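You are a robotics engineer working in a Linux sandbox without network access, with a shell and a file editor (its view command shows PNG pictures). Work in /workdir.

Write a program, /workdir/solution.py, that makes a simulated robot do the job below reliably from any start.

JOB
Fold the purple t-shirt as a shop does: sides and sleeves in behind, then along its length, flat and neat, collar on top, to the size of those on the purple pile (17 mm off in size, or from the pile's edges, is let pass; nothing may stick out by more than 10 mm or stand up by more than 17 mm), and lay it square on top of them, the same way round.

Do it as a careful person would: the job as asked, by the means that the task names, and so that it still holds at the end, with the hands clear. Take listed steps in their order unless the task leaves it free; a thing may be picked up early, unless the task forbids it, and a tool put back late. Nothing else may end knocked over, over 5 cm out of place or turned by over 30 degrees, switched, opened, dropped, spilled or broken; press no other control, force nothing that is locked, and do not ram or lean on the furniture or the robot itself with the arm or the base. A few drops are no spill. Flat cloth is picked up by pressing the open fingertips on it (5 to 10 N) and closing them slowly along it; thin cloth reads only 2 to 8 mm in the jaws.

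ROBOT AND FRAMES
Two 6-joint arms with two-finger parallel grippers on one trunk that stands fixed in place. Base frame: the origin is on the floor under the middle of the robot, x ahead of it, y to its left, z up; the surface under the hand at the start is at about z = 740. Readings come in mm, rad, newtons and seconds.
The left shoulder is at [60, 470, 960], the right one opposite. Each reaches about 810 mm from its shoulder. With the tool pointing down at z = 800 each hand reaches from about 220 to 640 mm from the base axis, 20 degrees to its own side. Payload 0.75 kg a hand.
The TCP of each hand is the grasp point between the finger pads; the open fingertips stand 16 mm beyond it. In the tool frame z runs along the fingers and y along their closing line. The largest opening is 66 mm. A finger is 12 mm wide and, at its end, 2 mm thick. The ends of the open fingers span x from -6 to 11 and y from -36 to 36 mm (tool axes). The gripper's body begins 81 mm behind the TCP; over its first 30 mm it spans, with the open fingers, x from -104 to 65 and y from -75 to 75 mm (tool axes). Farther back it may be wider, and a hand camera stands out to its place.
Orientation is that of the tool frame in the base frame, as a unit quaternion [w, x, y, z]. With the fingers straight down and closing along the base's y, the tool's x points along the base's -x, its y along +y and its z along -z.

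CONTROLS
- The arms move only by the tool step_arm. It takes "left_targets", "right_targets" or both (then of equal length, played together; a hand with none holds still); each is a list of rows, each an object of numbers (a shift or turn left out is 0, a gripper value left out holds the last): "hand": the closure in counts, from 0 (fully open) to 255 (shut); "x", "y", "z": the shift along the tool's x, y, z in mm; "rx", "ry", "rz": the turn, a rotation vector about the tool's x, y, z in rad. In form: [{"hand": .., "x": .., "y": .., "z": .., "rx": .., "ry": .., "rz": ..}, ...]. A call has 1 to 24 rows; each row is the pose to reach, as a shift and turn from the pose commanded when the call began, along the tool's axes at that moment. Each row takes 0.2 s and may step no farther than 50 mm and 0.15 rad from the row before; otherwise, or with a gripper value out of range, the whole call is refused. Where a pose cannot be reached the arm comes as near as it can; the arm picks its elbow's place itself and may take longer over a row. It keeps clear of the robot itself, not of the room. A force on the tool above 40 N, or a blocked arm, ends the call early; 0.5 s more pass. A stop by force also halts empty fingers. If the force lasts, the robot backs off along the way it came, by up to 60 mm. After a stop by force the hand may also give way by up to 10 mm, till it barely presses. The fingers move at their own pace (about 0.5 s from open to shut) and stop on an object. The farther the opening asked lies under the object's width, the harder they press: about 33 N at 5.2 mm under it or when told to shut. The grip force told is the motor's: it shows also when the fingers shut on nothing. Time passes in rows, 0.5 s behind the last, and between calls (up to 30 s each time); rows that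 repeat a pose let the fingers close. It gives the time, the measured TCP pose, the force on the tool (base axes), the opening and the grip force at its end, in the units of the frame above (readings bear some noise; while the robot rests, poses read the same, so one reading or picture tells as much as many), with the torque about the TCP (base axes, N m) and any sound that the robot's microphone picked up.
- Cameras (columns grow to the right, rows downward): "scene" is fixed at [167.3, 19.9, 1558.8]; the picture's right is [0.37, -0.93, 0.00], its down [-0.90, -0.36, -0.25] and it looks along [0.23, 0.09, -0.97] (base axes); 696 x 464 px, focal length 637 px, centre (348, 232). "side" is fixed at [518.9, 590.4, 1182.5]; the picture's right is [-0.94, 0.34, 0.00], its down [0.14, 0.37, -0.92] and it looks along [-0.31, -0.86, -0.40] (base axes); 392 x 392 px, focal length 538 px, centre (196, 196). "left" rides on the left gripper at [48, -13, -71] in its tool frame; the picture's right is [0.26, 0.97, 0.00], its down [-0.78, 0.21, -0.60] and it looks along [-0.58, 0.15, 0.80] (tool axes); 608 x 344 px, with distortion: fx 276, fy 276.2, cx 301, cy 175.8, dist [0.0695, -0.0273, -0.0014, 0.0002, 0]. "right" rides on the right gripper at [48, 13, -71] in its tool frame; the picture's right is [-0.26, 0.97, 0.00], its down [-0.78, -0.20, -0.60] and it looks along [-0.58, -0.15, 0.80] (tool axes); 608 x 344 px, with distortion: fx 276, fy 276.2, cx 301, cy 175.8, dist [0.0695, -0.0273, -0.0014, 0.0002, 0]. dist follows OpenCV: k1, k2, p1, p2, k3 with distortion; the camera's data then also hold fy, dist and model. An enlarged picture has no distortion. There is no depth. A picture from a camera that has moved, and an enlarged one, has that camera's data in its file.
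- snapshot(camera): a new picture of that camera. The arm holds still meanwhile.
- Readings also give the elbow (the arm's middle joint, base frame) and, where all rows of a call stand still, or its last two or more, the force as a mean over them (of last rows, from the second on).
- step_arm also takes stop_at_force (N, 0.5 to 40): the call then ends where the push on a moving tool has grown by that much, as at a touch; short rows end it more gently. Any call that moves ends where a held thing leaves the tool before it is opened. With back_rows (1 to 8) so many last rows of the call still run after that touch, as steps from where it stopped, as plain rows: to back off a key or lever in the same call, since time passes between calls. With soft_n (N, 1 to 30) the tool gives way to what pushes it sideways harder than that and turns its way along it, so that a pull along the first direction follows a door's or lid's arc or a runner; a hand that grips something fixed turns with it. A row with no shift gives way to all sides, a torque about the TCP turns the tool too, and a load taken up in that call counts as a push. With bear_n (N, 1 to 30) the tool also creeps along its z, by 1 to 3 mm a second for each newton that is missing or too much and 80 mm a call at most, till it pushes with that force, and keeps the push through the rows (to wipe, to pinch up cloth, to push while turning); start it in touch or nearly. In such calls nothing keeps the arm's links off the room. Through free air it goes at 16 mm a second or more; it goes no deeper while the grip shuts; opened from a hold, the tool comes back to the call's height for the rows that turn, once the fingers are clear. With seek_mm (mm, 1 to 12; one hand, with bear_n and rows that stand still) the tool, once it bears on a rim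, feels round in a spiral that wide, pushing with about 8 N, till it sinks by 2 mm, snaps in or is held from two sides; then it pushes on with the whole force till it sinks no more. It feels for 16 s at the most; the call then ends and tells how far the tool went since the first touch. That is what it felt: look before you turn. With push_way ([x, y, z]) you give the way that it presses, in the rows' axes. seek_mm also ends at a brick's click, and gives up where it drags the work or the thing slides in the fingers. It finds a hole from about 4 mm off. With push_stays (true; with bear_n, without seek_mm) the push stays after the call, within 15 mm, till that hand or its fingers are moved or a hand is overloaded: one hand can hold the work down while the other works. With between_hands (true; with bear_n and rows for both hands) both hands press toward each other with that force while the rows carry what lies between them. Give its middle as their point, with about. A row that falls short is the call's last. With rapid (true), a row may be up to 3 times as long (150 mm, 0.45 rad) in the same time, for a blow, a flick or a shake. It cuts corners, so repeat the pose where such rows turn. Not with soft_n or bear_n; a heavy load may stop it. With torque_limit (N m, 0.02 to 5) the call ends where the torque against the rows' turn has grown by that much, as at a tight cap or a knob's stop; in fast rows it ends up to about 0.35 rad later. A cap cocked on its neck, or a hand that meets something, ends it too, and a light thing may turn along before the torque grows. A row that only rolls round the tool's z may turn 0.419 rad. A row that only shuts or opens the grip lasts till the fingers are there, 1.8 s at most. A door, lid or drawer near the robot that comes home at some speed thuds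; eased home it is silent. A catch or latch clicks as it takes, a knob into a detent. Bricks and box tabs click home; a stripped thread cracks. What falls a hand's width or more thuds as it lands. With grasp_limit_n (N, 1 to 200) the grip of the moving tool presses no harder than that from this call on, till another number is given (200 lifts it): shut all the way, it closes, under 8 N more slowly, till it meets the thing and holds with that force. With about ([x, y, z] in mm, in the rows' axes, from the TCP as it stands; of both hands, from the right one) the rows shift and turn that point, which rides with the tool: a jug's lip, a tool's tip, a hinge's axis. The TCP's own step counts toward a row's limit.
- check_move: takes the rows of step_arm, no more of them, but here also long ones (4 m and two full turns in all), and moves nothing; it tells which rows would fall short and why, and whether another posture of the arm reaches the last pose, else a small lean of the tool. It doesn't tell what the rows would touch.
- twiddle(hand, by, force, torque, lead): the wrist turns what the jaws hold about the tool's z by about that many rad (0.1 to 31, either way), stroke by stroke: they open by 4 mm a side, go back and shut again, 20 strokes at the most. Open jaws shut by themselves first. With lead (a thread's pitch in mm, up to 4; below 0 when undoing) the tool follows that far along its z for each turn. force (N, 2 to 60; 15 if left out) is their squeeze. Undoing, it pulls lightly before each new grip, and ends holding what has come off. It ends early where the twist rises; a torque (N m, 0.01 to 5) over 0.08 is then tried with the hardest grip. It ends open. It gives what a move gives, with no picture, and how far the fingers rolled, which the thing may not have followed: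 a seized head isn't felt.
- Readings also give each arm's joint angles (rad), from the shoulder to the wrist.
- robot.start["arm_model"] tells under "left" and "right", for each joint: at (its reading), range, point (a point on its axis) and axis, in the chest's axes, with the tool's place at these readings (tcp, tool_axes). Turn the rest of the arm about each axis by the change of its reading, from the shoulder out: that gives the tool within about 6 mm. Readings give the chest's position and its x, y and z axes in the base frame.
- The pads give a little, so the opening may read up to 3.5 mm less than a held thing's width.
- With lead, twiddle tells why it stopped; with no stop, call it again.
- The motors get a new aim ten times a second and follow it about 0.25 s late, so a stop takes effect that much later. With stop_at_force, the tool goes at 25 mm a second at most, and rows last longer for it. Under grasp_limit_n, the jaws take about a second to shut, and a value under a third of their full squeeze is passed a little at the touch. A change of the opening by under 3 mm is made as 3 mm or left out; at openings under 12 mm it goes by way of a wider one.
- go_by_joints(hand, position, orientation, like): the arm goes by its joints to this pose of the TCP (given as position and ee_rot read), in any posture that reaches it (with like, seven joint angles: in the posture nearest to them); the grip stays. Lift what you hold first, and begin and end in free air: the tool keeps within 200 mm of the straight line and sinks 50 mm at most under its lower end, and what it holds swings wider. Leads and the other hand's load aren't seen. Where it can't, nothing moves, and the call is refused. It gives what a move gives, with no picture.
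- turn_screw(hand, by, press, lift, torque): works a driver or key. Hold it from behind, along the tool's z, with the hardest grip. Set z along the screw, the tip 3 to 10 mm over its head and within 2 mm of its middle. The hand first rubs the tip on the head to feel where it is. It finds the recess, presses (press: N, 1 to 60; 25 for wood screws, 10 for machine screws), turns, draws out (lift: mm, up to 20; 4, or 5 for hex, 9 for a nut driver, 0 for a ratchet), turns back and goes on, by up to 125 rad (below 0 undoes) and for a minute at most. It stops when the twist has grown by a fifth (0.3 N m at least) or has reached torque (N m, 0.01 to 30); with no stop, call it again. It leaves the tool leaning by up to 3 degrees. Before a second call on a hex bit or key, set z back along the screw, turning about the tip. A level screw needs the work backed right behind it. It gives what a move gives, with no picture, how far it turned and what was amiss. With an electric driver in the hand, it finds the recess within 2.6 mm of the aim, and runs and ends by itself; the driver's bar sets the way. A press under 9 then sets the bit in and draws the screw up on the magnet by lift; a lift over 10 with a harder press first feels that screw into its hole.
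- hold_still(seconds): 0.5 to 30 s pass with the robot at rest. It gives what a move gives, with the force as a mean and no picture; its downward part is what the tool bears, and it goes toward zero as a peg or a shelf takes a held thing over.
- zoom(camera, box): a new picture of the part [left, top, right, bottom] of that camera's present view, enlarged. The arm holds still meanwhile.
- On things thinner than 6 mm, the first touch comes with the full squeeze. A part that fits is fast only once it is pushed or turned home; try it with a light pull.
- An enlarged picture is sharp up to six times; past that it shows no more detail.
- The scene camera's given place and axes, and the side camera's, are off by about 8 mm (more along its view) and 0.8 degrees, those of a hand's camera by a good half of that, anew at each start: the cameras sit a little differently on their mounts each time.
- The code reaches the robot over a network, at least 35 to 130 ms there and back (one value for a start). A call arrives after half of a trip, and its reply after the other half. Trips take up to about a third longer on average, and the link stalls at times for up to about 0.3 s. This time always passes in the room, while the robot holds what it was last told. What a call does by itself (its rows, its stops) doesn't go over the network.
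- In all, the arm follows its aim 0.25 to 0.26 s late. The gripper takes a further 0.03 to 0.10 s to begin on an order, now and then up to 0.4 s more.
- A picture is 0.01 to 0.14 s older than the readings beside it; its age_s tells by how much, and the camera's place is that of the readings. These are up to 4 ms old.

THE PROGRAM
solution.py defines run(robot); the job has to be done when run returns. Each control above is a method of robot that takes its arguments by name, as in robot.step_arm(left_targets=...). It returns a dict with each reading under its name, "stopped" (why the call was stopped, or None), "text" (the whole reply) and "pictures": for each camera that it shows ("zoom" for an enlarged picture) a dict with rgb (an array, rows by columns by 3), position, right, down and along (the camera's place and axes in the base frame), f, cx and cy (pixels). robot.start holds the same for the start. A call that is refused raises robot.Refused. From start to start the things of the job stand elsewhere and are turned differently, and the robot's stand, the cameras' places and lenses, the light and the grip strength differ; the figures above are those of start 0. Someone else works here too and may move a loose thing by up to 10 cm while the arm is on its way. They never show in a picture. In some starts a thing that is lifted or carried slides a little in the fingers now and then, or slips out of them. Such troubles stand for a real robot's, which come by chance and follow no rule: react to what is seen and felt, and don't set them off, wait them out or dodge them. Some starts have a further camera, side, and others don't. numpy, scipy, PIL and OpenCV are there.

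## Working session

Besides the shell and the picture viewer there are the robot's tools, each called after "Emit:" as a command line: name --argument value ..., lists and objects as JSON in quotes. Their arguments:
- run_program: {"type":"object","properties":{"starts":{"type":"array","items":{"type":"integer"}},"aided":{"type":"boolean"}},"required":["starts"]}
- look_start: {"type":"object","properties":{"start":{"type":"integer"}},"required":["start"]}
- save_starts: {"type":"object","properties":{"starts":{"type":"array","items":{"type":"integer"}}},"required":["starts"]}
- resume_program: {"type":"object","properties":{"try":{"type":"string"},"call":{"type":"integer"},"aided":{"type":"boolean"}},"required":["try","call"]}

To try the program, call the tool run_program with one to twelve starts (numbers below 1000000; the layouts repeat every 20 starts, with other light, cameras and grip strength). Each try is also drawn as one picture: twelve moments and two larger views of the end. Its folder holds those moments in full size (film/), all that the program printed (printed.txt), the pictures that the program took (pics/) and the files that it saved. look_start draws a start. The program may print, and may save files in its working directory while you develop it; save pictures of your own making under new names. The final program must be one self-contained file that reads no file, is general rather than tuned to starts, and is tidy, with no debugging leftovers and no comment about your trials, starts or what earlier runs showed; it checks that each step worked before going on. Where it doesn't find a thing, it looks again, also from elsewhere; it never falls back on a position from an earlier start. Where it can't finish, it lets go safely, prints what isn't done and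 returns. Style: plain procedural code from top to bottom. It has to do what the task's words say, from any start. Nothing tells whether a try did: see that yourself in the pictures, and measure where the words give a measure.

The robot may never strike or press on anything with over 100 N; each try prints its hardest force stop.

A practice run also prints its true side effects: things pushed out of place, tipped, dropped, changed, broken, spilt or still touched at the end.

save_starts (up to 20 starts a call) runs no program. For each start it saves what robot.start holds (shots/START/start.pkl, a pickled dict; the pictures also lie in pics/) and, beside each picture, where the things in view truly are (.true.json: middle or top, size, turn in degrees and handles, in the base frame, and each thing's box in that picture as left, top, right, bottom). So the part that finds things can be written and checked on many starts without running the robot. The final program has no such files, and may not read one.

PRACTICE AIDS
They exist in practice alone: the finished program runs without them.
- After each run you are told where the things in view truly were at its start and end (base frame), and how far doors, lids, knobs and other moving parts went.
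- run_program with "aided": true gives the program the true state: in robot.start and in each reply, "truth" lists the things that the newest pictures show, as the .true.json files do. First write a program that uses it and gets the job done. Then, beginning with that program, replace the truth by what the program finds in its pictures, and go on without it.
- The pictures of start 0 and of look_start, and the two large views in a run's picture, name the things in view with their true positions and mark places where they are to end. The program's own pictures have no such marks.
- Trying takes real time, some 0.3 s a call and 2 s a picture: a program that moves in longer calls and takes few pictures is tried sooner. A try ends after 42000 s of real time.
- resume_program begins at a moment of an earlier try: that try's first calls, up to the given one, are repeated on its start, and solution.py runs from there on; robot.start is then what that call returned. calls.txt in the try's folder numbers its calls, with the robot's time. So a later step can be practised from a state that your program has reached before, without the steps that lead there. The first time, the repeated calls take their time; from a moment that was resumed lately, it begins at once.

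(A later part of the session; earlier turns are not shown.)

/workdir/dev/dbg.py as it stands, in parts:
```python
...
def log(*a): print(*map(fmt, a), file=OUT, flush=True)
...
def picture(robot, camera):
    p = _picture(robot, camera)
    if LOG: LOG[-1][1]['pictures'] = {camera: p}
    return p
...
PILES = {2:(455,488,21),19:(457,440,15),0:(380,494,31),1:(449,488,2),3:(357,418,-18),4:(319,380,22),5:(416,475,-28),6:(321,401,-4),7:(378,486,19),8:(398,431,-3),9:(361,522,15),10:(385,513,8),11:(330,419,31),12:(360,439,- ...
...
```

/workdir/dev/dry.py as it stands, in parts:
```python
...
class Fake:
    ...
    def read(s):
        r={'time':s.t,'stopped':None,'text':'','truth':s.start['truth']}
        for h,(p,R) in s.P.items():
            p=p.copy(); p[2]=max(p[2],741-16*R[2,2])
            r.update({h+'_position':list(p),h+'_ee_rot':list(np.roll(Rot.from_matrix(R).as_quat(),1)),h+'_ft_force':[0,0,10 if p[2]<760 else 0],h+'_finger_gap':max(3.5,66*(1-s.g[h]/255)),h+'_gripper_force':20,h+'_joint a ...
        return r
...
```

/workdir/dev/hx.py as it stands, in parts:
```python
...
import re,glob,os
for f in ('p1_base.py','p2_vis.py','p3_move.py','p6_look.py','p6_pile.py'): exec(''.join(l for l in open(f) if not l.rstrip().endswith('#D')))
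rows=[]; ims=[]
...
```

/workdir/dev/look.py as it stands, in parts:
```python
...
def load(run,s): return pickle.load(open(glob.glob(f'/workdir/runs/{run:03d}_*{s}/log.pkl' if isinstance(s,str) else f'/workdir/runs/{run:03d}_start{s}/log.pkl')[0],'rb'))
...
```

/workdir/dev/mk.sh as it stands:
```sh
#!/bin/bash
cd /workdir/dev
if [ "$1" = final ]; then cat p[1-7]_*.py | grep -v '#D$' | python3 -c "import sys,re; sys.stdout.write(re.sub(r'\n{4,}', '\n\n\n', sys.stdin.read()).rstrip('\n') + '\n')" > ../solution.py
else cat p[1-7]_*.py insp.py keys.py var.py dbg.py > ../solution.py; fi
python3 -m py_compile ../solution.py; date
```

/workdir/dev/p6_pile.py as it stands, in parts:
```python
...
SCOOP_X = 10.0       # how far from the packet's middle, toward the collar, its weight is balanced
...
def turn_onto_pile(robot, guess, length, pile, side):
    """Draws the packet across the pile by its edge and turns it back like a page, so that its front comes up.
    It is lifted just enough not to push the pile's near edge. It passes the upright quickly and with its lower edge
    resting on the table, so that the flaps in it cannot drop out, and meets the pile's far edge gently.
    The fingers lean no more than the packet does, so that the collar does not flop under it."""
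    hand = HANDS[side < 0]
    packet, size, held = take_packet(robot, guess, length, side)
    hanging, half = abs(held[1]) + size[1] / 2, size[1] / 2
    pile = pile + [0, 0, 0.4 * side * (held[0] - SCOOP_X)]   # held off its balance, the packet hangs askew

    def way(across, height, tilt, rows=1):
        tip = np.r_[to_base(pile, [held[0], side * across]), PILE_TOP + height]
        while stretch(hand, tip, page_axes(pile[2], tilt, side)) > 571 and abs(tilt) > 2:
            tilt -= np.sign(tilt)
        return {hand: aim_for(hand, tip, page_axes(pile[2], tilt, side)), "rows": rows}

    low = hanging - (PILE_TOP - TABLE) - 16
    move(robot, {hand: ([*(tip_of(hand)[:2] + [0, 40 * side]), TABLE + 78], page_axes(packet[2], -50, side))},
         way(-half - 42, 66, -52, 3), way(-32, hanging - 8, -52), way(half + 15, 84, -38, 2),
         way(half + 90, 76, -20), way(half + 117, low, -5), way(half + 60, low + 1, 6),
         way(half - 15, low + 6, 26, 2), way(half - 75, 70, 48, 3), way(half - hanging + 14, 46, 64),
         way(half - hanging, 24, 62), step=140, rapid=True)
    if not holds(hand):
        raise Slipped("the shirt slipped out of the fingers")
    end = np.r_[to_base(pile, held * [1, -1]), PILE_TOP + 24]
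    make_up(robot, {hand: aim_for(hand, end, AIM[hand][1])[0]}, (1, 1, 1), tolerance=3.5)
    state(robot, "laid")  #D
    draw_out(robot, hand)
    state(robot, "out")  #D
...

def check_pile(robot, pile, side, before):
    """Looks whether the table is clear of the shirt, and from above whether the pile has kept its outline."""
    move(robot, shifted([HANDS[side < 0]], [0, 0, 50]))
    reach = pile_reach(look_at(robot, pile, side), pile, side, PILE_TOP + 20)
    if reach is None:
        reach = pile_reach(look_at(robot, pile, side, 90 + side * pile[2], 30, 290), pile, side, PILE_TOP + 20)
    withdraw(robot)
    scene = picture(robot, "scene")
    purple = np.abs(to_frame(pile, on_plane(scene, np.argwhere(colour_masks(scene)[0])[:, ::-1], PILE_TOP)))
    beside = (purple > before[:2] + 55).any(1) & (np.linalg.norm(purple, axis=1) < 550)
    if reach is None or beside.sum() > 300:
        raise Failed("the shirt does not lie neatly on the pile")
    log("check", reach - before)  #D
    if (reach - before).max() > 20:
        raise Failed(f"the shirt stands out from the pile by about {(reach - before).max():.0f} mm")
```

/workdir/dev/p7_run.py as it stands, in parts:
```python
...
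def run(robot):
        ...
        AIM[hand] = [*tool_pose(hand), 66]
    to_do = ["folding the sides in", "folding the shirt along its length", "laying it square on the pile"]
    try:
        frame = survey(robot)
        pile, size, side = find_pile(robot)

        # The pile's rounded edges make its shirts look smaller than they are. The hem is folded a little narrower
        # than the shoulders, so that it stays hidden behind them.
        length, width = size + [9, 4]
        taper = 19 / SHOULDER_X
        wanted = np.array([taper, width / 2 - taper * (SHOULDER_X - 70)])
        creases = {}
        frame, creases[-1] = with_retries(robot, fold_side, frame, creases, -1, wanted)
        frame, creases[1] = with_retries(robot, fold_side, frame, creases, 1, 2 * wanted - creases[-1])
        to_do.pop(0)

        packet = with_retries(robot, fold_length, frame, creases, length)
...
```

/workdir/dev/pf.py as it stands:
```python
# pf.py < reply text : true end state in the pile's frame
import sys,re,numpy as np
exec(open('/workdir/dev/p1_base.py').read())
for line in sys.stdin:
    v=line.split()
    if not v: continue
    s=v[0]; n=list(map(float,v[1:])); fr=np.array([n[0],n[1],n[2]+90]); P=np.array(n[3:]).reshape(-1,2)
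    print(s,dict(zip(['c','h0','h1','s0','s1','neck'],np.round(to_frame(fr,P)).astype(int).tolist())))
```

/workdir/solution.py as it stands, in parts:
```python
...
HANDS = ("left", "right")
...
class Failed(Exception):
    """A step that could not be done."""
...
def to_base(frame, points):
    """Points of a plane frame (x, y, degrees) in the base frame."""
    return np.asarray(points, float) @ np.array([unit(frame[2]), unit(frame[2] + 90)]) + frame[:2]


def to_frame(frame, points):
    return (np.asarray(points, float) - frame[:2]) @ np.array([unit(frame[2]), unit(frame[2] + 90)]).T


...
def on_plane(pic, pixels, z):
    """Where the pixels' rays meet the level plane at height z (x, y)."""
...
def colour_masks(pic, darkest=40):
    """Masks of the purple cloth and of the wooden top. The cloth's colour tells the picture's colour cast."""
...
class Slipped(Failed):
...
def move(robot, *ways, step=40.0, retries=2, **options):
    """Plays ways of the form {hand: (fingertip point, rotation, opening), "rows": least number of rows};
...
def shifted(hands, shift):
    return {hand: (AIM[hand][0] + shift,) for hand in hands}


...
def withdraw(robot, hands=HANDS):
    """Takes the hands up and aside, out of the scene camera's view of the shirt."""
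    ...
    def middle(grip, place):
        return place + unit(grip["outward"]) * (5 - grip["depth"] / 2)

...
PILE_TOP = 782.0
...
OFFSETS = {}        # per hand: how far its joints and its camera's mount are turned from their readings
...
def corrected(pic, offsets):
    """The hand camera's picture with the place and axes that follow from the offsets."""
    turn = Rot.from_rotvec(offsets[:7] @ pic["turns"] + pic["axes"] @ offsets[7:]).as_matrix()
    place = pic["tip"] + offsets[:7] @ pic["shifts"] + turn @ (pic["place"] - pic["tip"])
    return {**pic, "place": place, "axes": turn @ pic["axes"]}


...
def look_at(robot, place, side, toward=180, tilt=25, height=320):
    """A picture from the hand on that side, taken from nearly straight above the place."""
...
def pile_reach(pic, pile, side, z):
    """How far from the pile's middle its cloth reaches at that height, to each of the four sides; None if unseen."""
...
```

```bash
cd /workdir/dev; cp p6_pile.py old_p6_pile_069.txt; python3 - <<'E'
s=open('p6_pile.py').read()
s=s.replace('''    pile = pile + [0, 0, 0.4 * side * (held[0] - SCOOP_X)]   # held off its balance, the packet hangs askew
''','''
    # Held off its balance, the packet hangs askew. Let go, it spreads a little toward its collar and the hand.
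    pile = np.r_[to_base(pile, [-3, 2 * side]), pile[2] + 0.4 * side * (held[0] - SCOOP_X)]
''')
s=s.replace('''way(half + 60, low + 1, 6),
         way(half - 15, low + 6, 26, 2), way(half - 75, 70, 48, 3), way(half - hanging + 14, 46, 64),''','''way(half + 60, low + 1, 10),
         way(half - 15, low + 7, 36, 2), way(half - 72, 84, 58, 2), way(half - hanging + 18, 55, 64),''')
s=s.replace('''resting on the table, so that the flaps in it cannot drop out, and meets the pile's far edge gently.''','''resting on the table, so that the flaps in it cannot drop out, and is drawn steeply over the pile's far edge.''')
a=s.index('def check_pile')
s=s[:a]+'''def cloth_beside(pic, pile, reach):
    """Whether the picture shows cloth well beside the pile, which reaches so far from its middle."""
    pixels = np.argwhere(colour_masks(pic)[0] > pic.get("fingers", 0))[:, ::-1]
    cloth = np.abs(to_frame(pile, on_plane(pic, pixels, PILE_TOP)))
    return np.sum((cloth > reach[:2] + 55).any(1) & (np.linalg.norm(cloth, axis=1) < 550)) > 300


def check_pile(robot, pile, side, before):
    """Looks from above whether the pile has kept its outline, and whether the table around it is clear."""
    hand = HANDS[side < 0]
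    move(robot, shifted([hand], [0, 0, 50]))
    above = look_at(robot, pile, side)
    reach = pile_reach(above, pile, side, PILE_TOP + 20)
    if reach is None:
        reach = pile_reach(look_at(robot, pile, side, 90 + side * pile[2], 30, 290), pile, side, PILE_TOP + 20)
    withdraw(robot)
    pics = (corrected(above, OFFSETS[hand]), picture(robot, "scene"))
    if reach is None or any(cloth_beside(pic, pile, before) for pic in pics):
        raise Failed("the shirt does not lie neatly on the pile")
    log("check", reach - before)  #D
    if (reach - before).max() > 20:
        raise Failed(f"the shirt stands out from the pile by about {(reach - before).max():.0f} mm")

'''
open('p6_pile.py','w').write(s)
s=open('p7_run.py').read()
s=s.replace("size + [9, 4]","size + [9, 2]")
open('p7_run.py','w').write(s)
E
./mk.sh final; cat > cb.py <<'E'
# false alarms of cloth_beside on the hand pictures that are left
import glob,pickle,sys
exec(open('/workdir/solution.py').read())
exec([l for l in open('dbg.py') if l.startswith('PILES')][0])
for f in sorted(glob.glob('../runs/*/log.pkl')):
    run=int(f.split('/')[2][:3]); s=int(f.split('start')[1].split('/')[0])
    if run<24: continue
    L=pickle.load(open(f,'rb')); pile=np.array(PILES[s%20],float); out=[]
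    for t,r,c in L:
        p=r.get('pictures',{}).get('left')
        if p is None or 'place' not in p or p['place'][2]<1000 or np.linalg.norm(p['place'][:2]-pile[:2])>150 or t not in('after','look_at','top'): continue
        px=np.argwhere(colour_masks(p)[0])[:,::-1]; cl=np.abs(to_frame(pile,on_plane(p,px,PILE_TOP)))
        out.append(int(np.sum((cl>np.array([108,92])+55).any(1)&(np.linalg.norm(cl,axis=1)<550))))
    if out: print(run,s,out)
E
python3 cb.py
```

```text
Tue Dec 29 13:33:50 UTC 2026
24 0 [7298, 902]
24 14 [3057, 815]
24 17 [6822, 1975]
24 19 [13154, 7721]
24 2 [967, 548]
24 5 [11473, 5269]
24 6 [16098, 13318]
24 7 [3371, 467]
25 16 [17931, 15283, 12879, 4385, 14999, 13840, 14647, 16409, 7344, 0, 0]
25 2 [1367, 554, 4565, 0, 1447, 308, 2510, 18, 0, 0, 0]
25 3 [12437, 8978, 8074, 2204, 10082, 9366, 7908, 8688, 5864, 4845, 3761]
25 4 [21242, 17699, 20196, 10211, 20571, 20681, 16954, 15074, 6765, 0, 0]
25 6 [17352, 15118, 14509, 5724, 19842, 17733, 10521, 9143, 3700, 346, 152]
25 7 [3762, 150, 6565, 0, 3467, 877, 982, 20, 0, 0, 0]
26 7 [717, 0, 0, 0, 0]
27 17 [17597, 7134, 1173, 681, 621, 652, 9412, 2605, 0, 665, 569, 3643, 6423, 1135, 277, 658, 721]
28 11 [12296, 17853, 13587, 8011, 0, 0]
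28 12 [16031, 14320, 8344, 3949, 683, 100]
28 14 [4159, 809, 1145, 0, 0]
28 2 [9577, 5300, 555, 2086, 0, 0]
32 903 [0, 0]
33 903 [0, 0]
35 11 [0, 0]
36 11 [0, 0]
37 11 [0, 0]
38 11 [0, 0]
39 208 [12669, 14301, 10640, 4580, 0, 0]
50 309 [2, 4]
51 309 [0, 0]
52 309 [0, 0]
53 309 [0, 0]
54 309 [0, 0]
56 417 [2375, 2304]
57 417 [0, 0]
59 418 [0, 0]
60 418 [0, 0]
61 418 [0, 0]
64 418 [0, 0]
65 418 [0, 0]
66 418 [0, 0]
67 418 [0, 0]
68 418 [0, 0]
70 514 [0, 0]
71 514 [0, 0]
72 514 [0, 0]
73 514 [0, 0]
74 514 [0, 0]
75 517 [0, 0]
76 517 [0, 0]
77 517 [0, 0]
78 517 [0, 0]
79 517 [0, 0]
80 517 [0, 0]
```

```bash
cd /workdir/dev; ./mk.sh; (CL=3 timeout 500 python3 dry2.py 3 2>&1 | tail -12); ./mk.sh final; awk 'length>120' ../solution.py | wc -l; grep -n "log(\|mark(\|state(\|#D\|inspect\|trace(" ../solution.py; wc -l ../solution.py; python3 -m pyflakes ../solution.py 2>&1 | head; mkdir -p final081; cp p[1-7]_*.py ../solution.py final081/
```

```text
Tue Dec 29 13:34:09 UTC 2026
start 3
  call 37 run>with_retries>fold_side left to [604. -34. 764.] err 0 jmargin 0.01 wrist 585 q6 0.41 clear 36
  call 38 run>with_retries>fold_side>let_go left to [591. -34. 844.] err 0 jmargin 0.02 wrist 586 q6 0.43 clear 42
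  call 39 run>with_retries>fold_side>withdraw left to [280. 310. 950.] err 0 jmargin 0.35 wrist 543 q6 0.23 clear 116
Not done: laying it square on the pile (the shirt does not lie neatly on the pile).
 time 189 calls 102
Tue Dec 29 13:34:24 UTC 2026
0
96:    purple = (np.log(b / g) > 0.17) & (r > g) & (b > 45)
100:    wood = (np.log(r / b) > np.where(r > 70, 0.15, 0.3)) & (np.log(g / b) > np.where(r > 110, 0.02, 0.08))
1220 ../solution.py
python3.13: No module named pyflakes
```

Emit:
run_program --starts '[608,609,610,611,612,613,614,615,616,617,618,619]' --aided false

```text
start 608: the program ran to its end; ended at 198 s after 140 calls; force stops 0; side effects: none; picture: runs/081_start608/film.png
truly, at the start (base frame, mm): purple t-shirt middle [431.0, 20.0, 742.0], its own corners (two of the hem, then the upper outer ends) [[200.0, -147.0, 742.0], [200.0, 186.0, 742.0], [546.0, 272.0, 743.0], [546.0, -232.0, 743.0]], the middle of its top edge [634.0, 20.0, 742.0], 100% lying open; folded purple t-shirt middle [398.0, 431.0, 771.0], turned -93.0 degrees; folded purple t-shirt middle [408.0, 419.0, 750.0], turned -96.0 degrees; bubble tub middle [568.0, -467.0, 1172.0], turned -89.0 degrees
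truly, at the end (base frame, mm): purple t-shirt middle [392.0, 428.0, 793.0], its own corners (two of the hem, then the upper outer ends) [[474.0, 490.0, 790.0], [466.0, 400.0, 789.0], [449.0, 453.0, 786.0], [434.0, 371.0, 802.0]], the middle of its top edge [508.0, 427.0, 783.0], 29% lying open; folded purple t-shirt middle [399.0, 430.0, 771.0], turned -93.0 degrees; folded purple t-shirt middle [408.0, 419.0, 750.0], turned -96.0 degrees; confetti tube middle [570.0, -474.0, 845.0], turned -95.0 degrees; bubble tub middle [568.0, -467.0, 1172.0], turned -89.0 degrees; confetti tube middle [575.0, -557.0, 845.0], turned -88.0 degrees
The shirt lies folded on the pile.

start 609: the program ran to its end; ended at 206 s after 143 calls; force stops 0; side effects: none; picture: runs/081_start609/film.png
truly, at the start (base frame, mm): purple t-shirt middle [431.0, 20.0, 742.0], its own corners (two of the hem, then the upper outer ends) [[200.0, -147.0, 742.0], [200.0, 186.0, 742.0], [546.0, 272.0, 743.0], [546.0, -232.0, 743.0]], the middle of its top edge [634.0, 20.0, 742.0], 100% lying open; confetti tube middle [570.0, -474.0, 845.0], turned -95.0 degrees
truly, at the end (base frame, mm): purple t-shirt middle [351.0, 520.0, 793.0], its own corners (two of the hem, then the upper outer ends) [[428.0, 602.0, 788.0], [421.0, 517.0, 792.0], [391.0, 579.0, 789.0], [408.0, 481.0, 805.0]], the middle of its top edge [463.0, 549.0, 783.0], 29% lying open; folded purple t-shirt middle [361.0, 522.0, 771.0], turned -75.0 degrees; folded purple t-shirt middle [374.0, 523.0, 750.0], turned -78.0 degrees; confetti tube middle [570.0, -474.0, 845.0], turned -95.0 degrees; confetti tube middle [575.0, -557.0, 845.0], turned -88.0 degrees
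The shirt lies folded on the pile.

start 610: the program ran to its end; ended at 203 s after 136 calls; force stops 0; side effects: none; picture: runs/081_start610/film.png
truly, at the start (base frame, mm): purple t-shirt middle [431.0, 20.0, 742.0], its own corners (two of the hem, then the upper outer ends) [[200.0, -147.0, 742.0], [200.0, 186.0, 742.0], [546.0, 272.0, 743.0], [546.0, -232.0, 743.0]], the middle of its top edge [634.0, 20.0, 742.0], 100% lying open
truly, at the end (base frame, mm): purple t-shirt middle [373.0, 522.0, 792.0], its own corners (two of the hem, then the upper outer ends) [[444.0, 597.0, 786.0], [444.0, 510.0, 790.0], [421.0, 570.0, 787.0], [434.0, 480.0, 800.0]], the middle of its top edge [493.0, 534.0, 783.0], 30% lying open; folded purple t-shirt middle [386.0, 512.0, 771.0], turned -82.0 degrees; folded purple t-shirt middle [399.0, 512.0, 750.0], turned -85.0 degrees; confetti tube middle [570.0, -474.0, 845.0], turned -95.0 degrees; confetti tube middle [575.0, -557.0, 845.0], turned -88.0 degrees
The shirt lies folded on the pile.

start 611: the program ran to its end; ended at 236 s after 166 calls; force stops 0; side effects: none; picture: runs/081_start611/film.png
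truly, at the start (base frame, mm): purple t-shirt middle [431.0, 20.0, 742.0], its own corners (two of the hem, then the upper outer ends) [[200.0, -147.0, 742.0], [200.0, 186.0, 742.0], [546.0, 272.0, 743.0], [546.0, -232.0, 743.0]], the middle of its top edge [634.0, 20.0, 742.0], 100% lying open; folded purple t-shirt middle [330.0, 419.0, 771.0], turned -59.0 degrees
truly, at the end (base frame, mm): purple t-shirt middle [313.0, 409.0, 794.0], its own corners (two of the hem, then the upper outer ends) [[360.0, 512.0, 787.0], [377.0, 423.0, 790.0], [343.0, 477.0, 790.0], [366.0, 413.0, 794.0]], the middle of its top edge [407.0, 477.0, 783.0], 27% lying open; folded purple t-shirt middle [330.0, 419.0, 771.0], turned -59.0 degrees; folded purple t-shirt middle [342.0, 414.0, 750.0], turned -61.0 degrees; confetti tube middle [570.0, -474.0, 845.0], turned -95.0 degrees; confetti tube middle [575.0, -557.0, 845.0], turned -88.0 degrees
Trying again: the cloth slipped out of the fingers.
The shirt lies folded on the pile.

start 612: the program ran to its end; ended at 214 s after 137 calls; force stops 0; side effects: none; picture: runs/081_start612/film.png
truly, at the start (base frame, mm): purple t-shirt middle [431.0, 20.0, 742.0], its own corners (two of the hem, then the upper outer ends) [[200.0, -147.0, 742.0], [200.0, 186.0, 742.0], [546.0, 272.0, 743.0], [546.0, -232.0, 743.0]], the middle of its top edge [634.0, 20.0, 742.0], 100% lying open; folded purple t-shirt middle [360.0, 439.0, 771.0], turned -107.0 degrees; folded purple t-shirt middle [367.0, 430.0, 750.0], turned -110.0 degrees; bubble tub middle [568.0, -467.0, 1172.0], turned -89.0 degrees
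truly, at the end (base frame, mm): purple t-shirt middle [350.0, 444.0, 793.0], its own corners (two of the hem, then the upper outer ends) [[460.0, 468.0, 787.0], [417.0, 402.0, 790.0], [419.0, 474.0, 791.0], [368.0, 377.0, 798.0]], the middle of its top edge [463.0, 420.0, 783.0], 28% lying open; folded purple t-shirt middle [360.0, 439.0, 771.0], turned -107.0 degrees; folded purple t-shirt middle [367.0, 430.0, 750.0], turned -110.0 degrees; confetti tube middle [570.0, -474.0, 845.0], turned -95.0 degrees; bubble tub middle [568.0, -467.0, 1172.0], turned -89.0 degrees; confetti tube middle [575.0, -557.0, 845.0], turned -88.0 degrees
The shirt lies folded on the pile.

start 613: the program ran to its end; ended at 201 s after 136 calls; force stops 0; side effects: none; picture: runs/081_start613/film.png
truly, at the start (base frame, mm): purple t-shirt middle [431.0, 20.0, 742.0], its own corners (two of the hem, then the upper outer ends) [[200.0, -147.0, 742.0], [200.0, 186.0, 742.0], [546.0, 272.0, 743.0], [546.0, -232.0, 743.0]], the middle of its top edge [634.0, 20.0, 742.0], 100% lying open; folded purple t-shirt middle [389.0, 455.0, 771.0], turned -98.0 degrees; confetti tube middle [570.0, -474.0, 845.0], turned -95.0 degrees; folded purple t-shirt middle [398.0, 440.0, 750.0], turned -101.0 degrees
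truly, at the end (base frame, mm): purple t-shirt middle [383.0, 451.0, 793.0], its own corners (two of the hem, then the upper outer ends) [[481.0, 498.0, 787.0], [456.0, 407.0, 788.0], [446.0, 487.0, 790.0], [419.0, 387.0, 804.0]], the middle of its top edge [499.0, 437.0, 783.0], 29% lying open; folded purple t-shirt middle [389.0, 455.0, 771.0], turned -98.0 degrees; folded purple t-shirt middle [398.0, 440.0, 750.0], turned -101.0 degrees; confetti tube middle [570.0, -474.0, 845.0], turned -95.0 degrees; confetti tube middle [575.0, -557.0, 845.0], turned -88.0 degrees
The shirt lies folded on the pile.

start 614: the program ran to its end; ended at 216 s after 138 calls; force stops 0; side effects: none; picture: runs/081_start614/film.png
truly, at the start (base frame, mm): purple t-shirt middle [431.0, 20.0, 742.0], its own corners (two of the hem, then the upper outer ends) [[200.0, -147.0, 742.0], [200.0, 186.0, 742.0], [546.0, 272.0, 743.0], [546.0, -232.0, 743.0]], the middle of its top edge [634.0, 20.0, 742.0], 100% lying open; folded purple t-shirt middle [461.0, 506.0, 771.0], turned -72.0 degrees; folded purple t-shirt middle [474.0, 506.0, 750.0], turned -75.0 degrees; confetti tube middle [570.0, -474.0, 845.0], turned -95.0 degrees
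truly, at the end (base frame, mm): purple t-shirt middle [458.0, 503.0, 793.0], its own corners (two of the hem, then the upper outer ends) [[521.0, 548.0, 787.0], [529.0, 490.0, 783.0], [498.0, 569.0, 794.0], [508.0, 459.0, 806.0]], the middle of its top edge [574.0, 547.0, 780.0], 29% lying open; folded purple t-shirt middle [460.0, 507.0, 771.0], turned -73.0 degrees; folded purple t-shirt middle [473.0, 507.0, 750.0], turned -75.0 degrees; confetti tube middle [570.0, -474.0, 845.0], turned -95.0 degrees; bubble tub middle [568.0, -467.0, 1172.0], turned -89.0 degrees; confetti tube middle [575.0, -557.0, 845.0], turned -88.0 degrees
The shirt lies folded on the pile.

start 615: the program ran to its end; ended at 204 s after 139 calls; force stops 0; side effects: none; picture: runs/081_start615/film.png
truly, at the start (base frame, mm): purple t-shirt middle [431.0, 20.0, 742.0], its own corners (two of the hem, then the upper outer ends) [[200.0, -147.0, 742.0], [200.0, 186.0, 742.0], [546.0, 272.0, 743.0], [546.0, -232.0, 743.0]], the middle of its top edge [634.0, 20.0, 742.0], 100% lying open; folded purple t-shirt middle [385.0, 490.0, 771.0], turned -80.0 degrees
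truly, at the end (base frame, mm): purple t-shirt middle [379.0, 480.0, 793.0], its own corners (two of the hem, then the upper outer ends) [[465.0, 545.0, 787.0], [454.0, 475.0, 788.0], [431.0, 525.0, 787.0], [435.0, 431.0, 803.0]], the middle of its top edge [491.0, 508.0, 784.0], 29% lying open; folded purple t-shirt middle [385.0, 489.0, 771.0], turned -80.0 degrees; folded purple t-shirt middle [399.0, 490.0, 750.0], turned -83.0 degrees; confetti tube middle [570.0, -474.0, 845.0], turned -95.0 degrees; confetti tube middle [575.0, -557.0, 845.0], turned -88.0 degrees
The shirt lies folded on the pile.

start 616: the program ran to its end; ended at 214 s after 143 calls; force stops 0; side effects: none; picture: runs/081_start616/film.png
truly, at the start (base frame, mm): purple t-shirt middle [431.0, 20.0, 742.0], its own corners (two of the hem, then the upper outer ends) [[200.0, -147.0, 742.0], [200.0, 186.0, 742.0], [546.0, 272.0, 743.0], [546.0, -232.0, 743.0]], the middle of its top edge [634.0, 20.0, 742.0], 100% lying open; folded purple t-shirt middle [376.0, 406.0, 771.0], turned -72.0 degrees; folded purple t-shirt middle [389.0, 406.0, 750.0], turned -75.0 degrees
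truly, at the end (base frame, mm): purple t-shirt middle [367.0, 398.0, 794.0], its own corners (two of the hem, then the upper outer ends) [[457.0, 475.0, 787.0], [447.0, 411.0, 785.0], [394.0, 467.0, 796.0], [424.0, 353.0, 805.0]], the middle of its top edge [470.0, 433.0, 783.0], 26% lying open; folded purple t-shirt middle [376.0, 406.0, 771.0], turned -72.0 degrees; folded purple t-shirt middle [389.0, 406.0, 750.0], turned -75.0 degrees; confetti tube middle [570.0, -474.0, 845.0], turned -95.0 degrees; confetti tube middle [575.0, -557.0, 845.0], turned -88.0 degrees
The shirt lies folded on the pile.

start 617: the program ran to its end; ended at 204 s after 136 calls; force stops 0; side effects: none; picture: runs/081_start617/film.png
truly, at the start (base frame, mm): purple t-shirt middle [431.0, 20.0, 742.0], its own corners (two of the hem, then the upper outer ends) [[200.0, -147.0, 742.0], [200.0, 186.0, 742.0], [546.0, 272.0, 743.0], [546.0, -232.0, 743.0]], the middle of its top edge [634.0, 20.0, 742.0], 100% lying open; folded purple t-shirt middle [306.0, 505.0, 771.0], turned -95.0 degrees; folded purple t-shirt middle [316.0, 492.0, 750.0], turned -97.0 degrees
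truly, at the end (base frame, mm): purple t-shirt middle [291.0, 506.0, 793.0], its own corners (two of the hem, then the upper outer ends) [[392.0, 558.0, 787.0], [365.0, 486.0, 788.0], [347.0, 551.0, 791.0], [328.0, 445.0, 802.0]], the middle of its top edge [407.0, 503.0, 783.0], 28% lying open; folded purple t-shirt middle [307.0, 504.0, 771.0], turned -94.0 degrees; folded purple t-shirt middle [316.0, 492.0, 750.0], turned -97.0 degrees; confetti tube middle [570.0, -474.0, 845.0], turned -95.0 degrees; confetti tube middle [575.0, -557.0, 845.0], turned -88.0 degrees
The shirt lies folded on the pile.

start 618: the program ran to its end; ended at 221 s after 150 calls; force stops 0; side effects: none; picture: runs/081_start618/film.png
truly, at the start (base frame, mm): purple t-shirt middle [431.0, 20.0, 742.0], its own corners (two of the hem, then the upper outer ends) [[200.0, -147.0, 742.0], [200.0, 186.0, 742.0], [546.0, 272.0, 743.0], [546.0, -232.0, 743.0]], the middle of its top edge [634.0, 20.0, 742.0], 100% lying open; folded purple t-shirt middle [463.0, 511.0, 771.0], turned -79.0 degrees; folded purple t-shirt middle [476.0, 512.0, 750.0], turned -81.0 degrees
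truly, at the end (base frame, mm): purple t-shirt middle [457.0, 509.0, 794.0], its own corners (two of the hem, then the upper outer ends) [[536.0, 585.0, 783.0], [524.0, 522.0, 783.0], [499.0, 549.0, 790.0], [508.0, 465.0, 806.0]], the middle of its top edge [550.0, 534.0, 783.0], 27% lying open; folded purple t-shirt middle [463.0, 510.0, 771.0], turned -78.0 degrees; folded purple t-shirt middle [476.0, 512.0, 750.0], turned -81.0 degrees; confetti tube middle [570.0, -474.0, 845.0], turned -95.0 degrees; bubble tub middle [568.0, -467.0, 1172.0], turned -89.0 degrees; confetti tube middle [575.0, -557.0, 845.0], turned -88.0 degrees
The shirt lies folded on the pile.

start 619: the program ran to its end; ended at 198 s after 136 calls; force stops 0; side effects: none; picture: runs/081_start619/film.png
truly, at the start (base frame, mm): purple t-shirt middle [431.0, 20.0, 742.0], its own corners (two of the hem, then the upper outer ends) [[200.0, -147.0, 742.0], [200.0, 186.0, 742.0], [546.0, 272.0, 743.0], [546.0, -232.0, 743.0]], the middle of its top edge [634.0, 20.0, 742.0], 100% lying open; bubble tub middle [568.0, -467.0, 1172.0], turned -89.0 degrees
truly, at the end (base frame, mm): purple t-shirt middle [444.0, 438.0, 793.0], its own corners (two of the hem, then the upper outer ends) [[525.0, 503.0, 787.0], [517.0, 420.0, 793.0], [480.0, 503.0, 797.0], [485.0, 417.0, 795.0]], the middle of its top edge [552.0, 474.0, 783.0], 29% lying open; folded purple t-shirt middle [456.0, 440.0, 771.0], turned -75.0 degrees; folded purple t-shirt middle [469.0, 442.0, 750.0], turned -78.0 degrees; confetti tube middle [570.0, -474.0, 845.0], turned -95.0 degrees; bubble tub middle [568.0, -467.0, 1172.0], turned -89.0 degrees; confetti tube middle [575.0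, -557.0, 845.0], turned -88.0 degrees
The shirt lies folded on the pile.
```

```bash
cd /workdir/dev; python3 pf.py <<'E'
608 399 430 -93 392 428 474 490 466 400 449 453 434 371 508 427
609 361 522 -75 351 520 428 602 421 517 391 579 408 481 463 549
610 386 512 -82 373 522 444 597 444 510 421 570 434 480 493 534
611 330 419 -59 313 409 360 512 377 423 343 477 366 413 407 477
612 360 439 -107 350 444 460 468 417 402 419 474 368 377 463 420
613 389 455 -98 383 451 481 498 456 407 446 487 419 387 499 437
614 460 507 -73 458 503 521 548 529 490 498 569 508 459 574 547
615 385 489 -80 379 480 465 545 454 475 431 525 435 431 491 508
616 376 406 -72 367 398 457 475 447 411 394 467 424 353 470 433
617 307 504 -94 291 506 392 558 365 486 347 551 328 445 407 503
618 463 510 -78 457 509 536 585 524 522 499 549 508 465 550 534
619 456 440 -75 444 438 525 503 517 420 480 503 485 417 552 474
E
python3 fin2.py 81 608,609,610,611,612,613,614,615,616,617,618,619
```

```text
608 {'c': [-7, -2], 'h0': [72, 64], 'h1': [68, -26], 's0': [49, 26], 's1': [38, -57], 'neck': [109, 3]}
609 {'c': [-10, 1], 'h0': [85, 60], 'h1': [57, -20], 's0': [44, 47], 's1': [35, -52], 'neck': [106, 0]}
610 {'c': [-11, 12], 'h0': [69, 76], 'h1': [57, -10], 's0': [43, 53], 's1': [43, -38], 'neck': [109, 7]}
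611 {'c': [-20, 0], 'h0': [74, 64], 'h1': [42, -21], 's0': [41, 43], 's1': [28, -24], 'neck': [96, 10]}
612 {'c': [-11, 2], 'h0': [87, 57], 'h1': [65, -19], 's0': [46, 51], 's1': [26, -57], 'neck': [104, 12]}
613 {'c': [-5, -5], 'h0': [85, 55], 'h1': [73, -38], 's0': [52, 40], 's1': [39, -63], 'neck': [111, -3]}
614 {'c': [-3, -3], 'h0': [70, 21], 'h1': [61, -36], 's0': [54, 48], 's1': [32, -60], 'neck': [121, 5]}
615 {'c': [-7, -8], 'h0': [89, 41], 'h1': [66, -26], 's0': [52, 27], 's1': [39, -66], 'neck': [108, 0]}
616 {'c': [-11, -5], 'h0': [98, 41], 'h1': [69, -17], 's0': [36, 52], 's1': [29, -65], 'neck': [98, -3]}
617 {'c': [-16, 1], 'h0': [81, 60], 'h1': [59, -14], 's0': [37, 50], 's1': [25, -57], 'neck': [100, 6]}
618 {'c': [-6, 0], 'h0': [87, 58], 'h1': [62, -1], 's0': [43, 31], 's1': [35, -53], 'neck': [90, 5]}
619 {'c': [-12, 1], 'h0': [83, 43], 'h1': [54, -35], 's0': [39, 55], 's1': [22, -30], 'neck': [102, 8]}
608 pile collar/crease/far/near [109. 112.  91.  91.] after [118. 115.  96. 106.] cam moved 10.9
609 pile collar/crease/far/near [108. 110.  90.  90.] after [115. 119.  97.  98.] cam moved 7.3
610 pile collar/crease/far/near [114. 115.  94.  95.] after [126.  nan 115.  92.] cam moved 12.4
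611 pile collar/crease/far/near [105. 109.  88.  88.] after [106. 125.  94.  92.] cam moved 3.4
612 pile collar/crease/far/near [108. 110.  90.  90.] after [113. 116.  99.  94.] cam moved 8.1
613 pile collar/crease/far/near [105. 108.  88.  89.] after [117. 107.  91.  99.] cam moved 11.0
614 pile collar/crease/far/near [109. 111.  89.  91.] after [124. 109.  90.  96.] cam moved 4.7
615 pile collar/crease/far/near [108. 111.  90.  90.] after [117. 116.  90. 109.] cam moved 17.3
616 pile collar/crease/far/near [109. 110.  90.  90.] after [114. 118.  86.  98.] cam moved 4.7
617 pile collar/crease/far/near [111. 112.  93.  92.] after [113. 123.  94.  98.] cam moved 6.4
618 pile collar/crease/far/near [111. 111.  89.  92.] after [109. 108.  92. 102.] cam moved 9.4
619 pile collar/crease/far/near [107. 110.  89.  89.] after [110.  nan  96.  93.] cam moved 3.4
```

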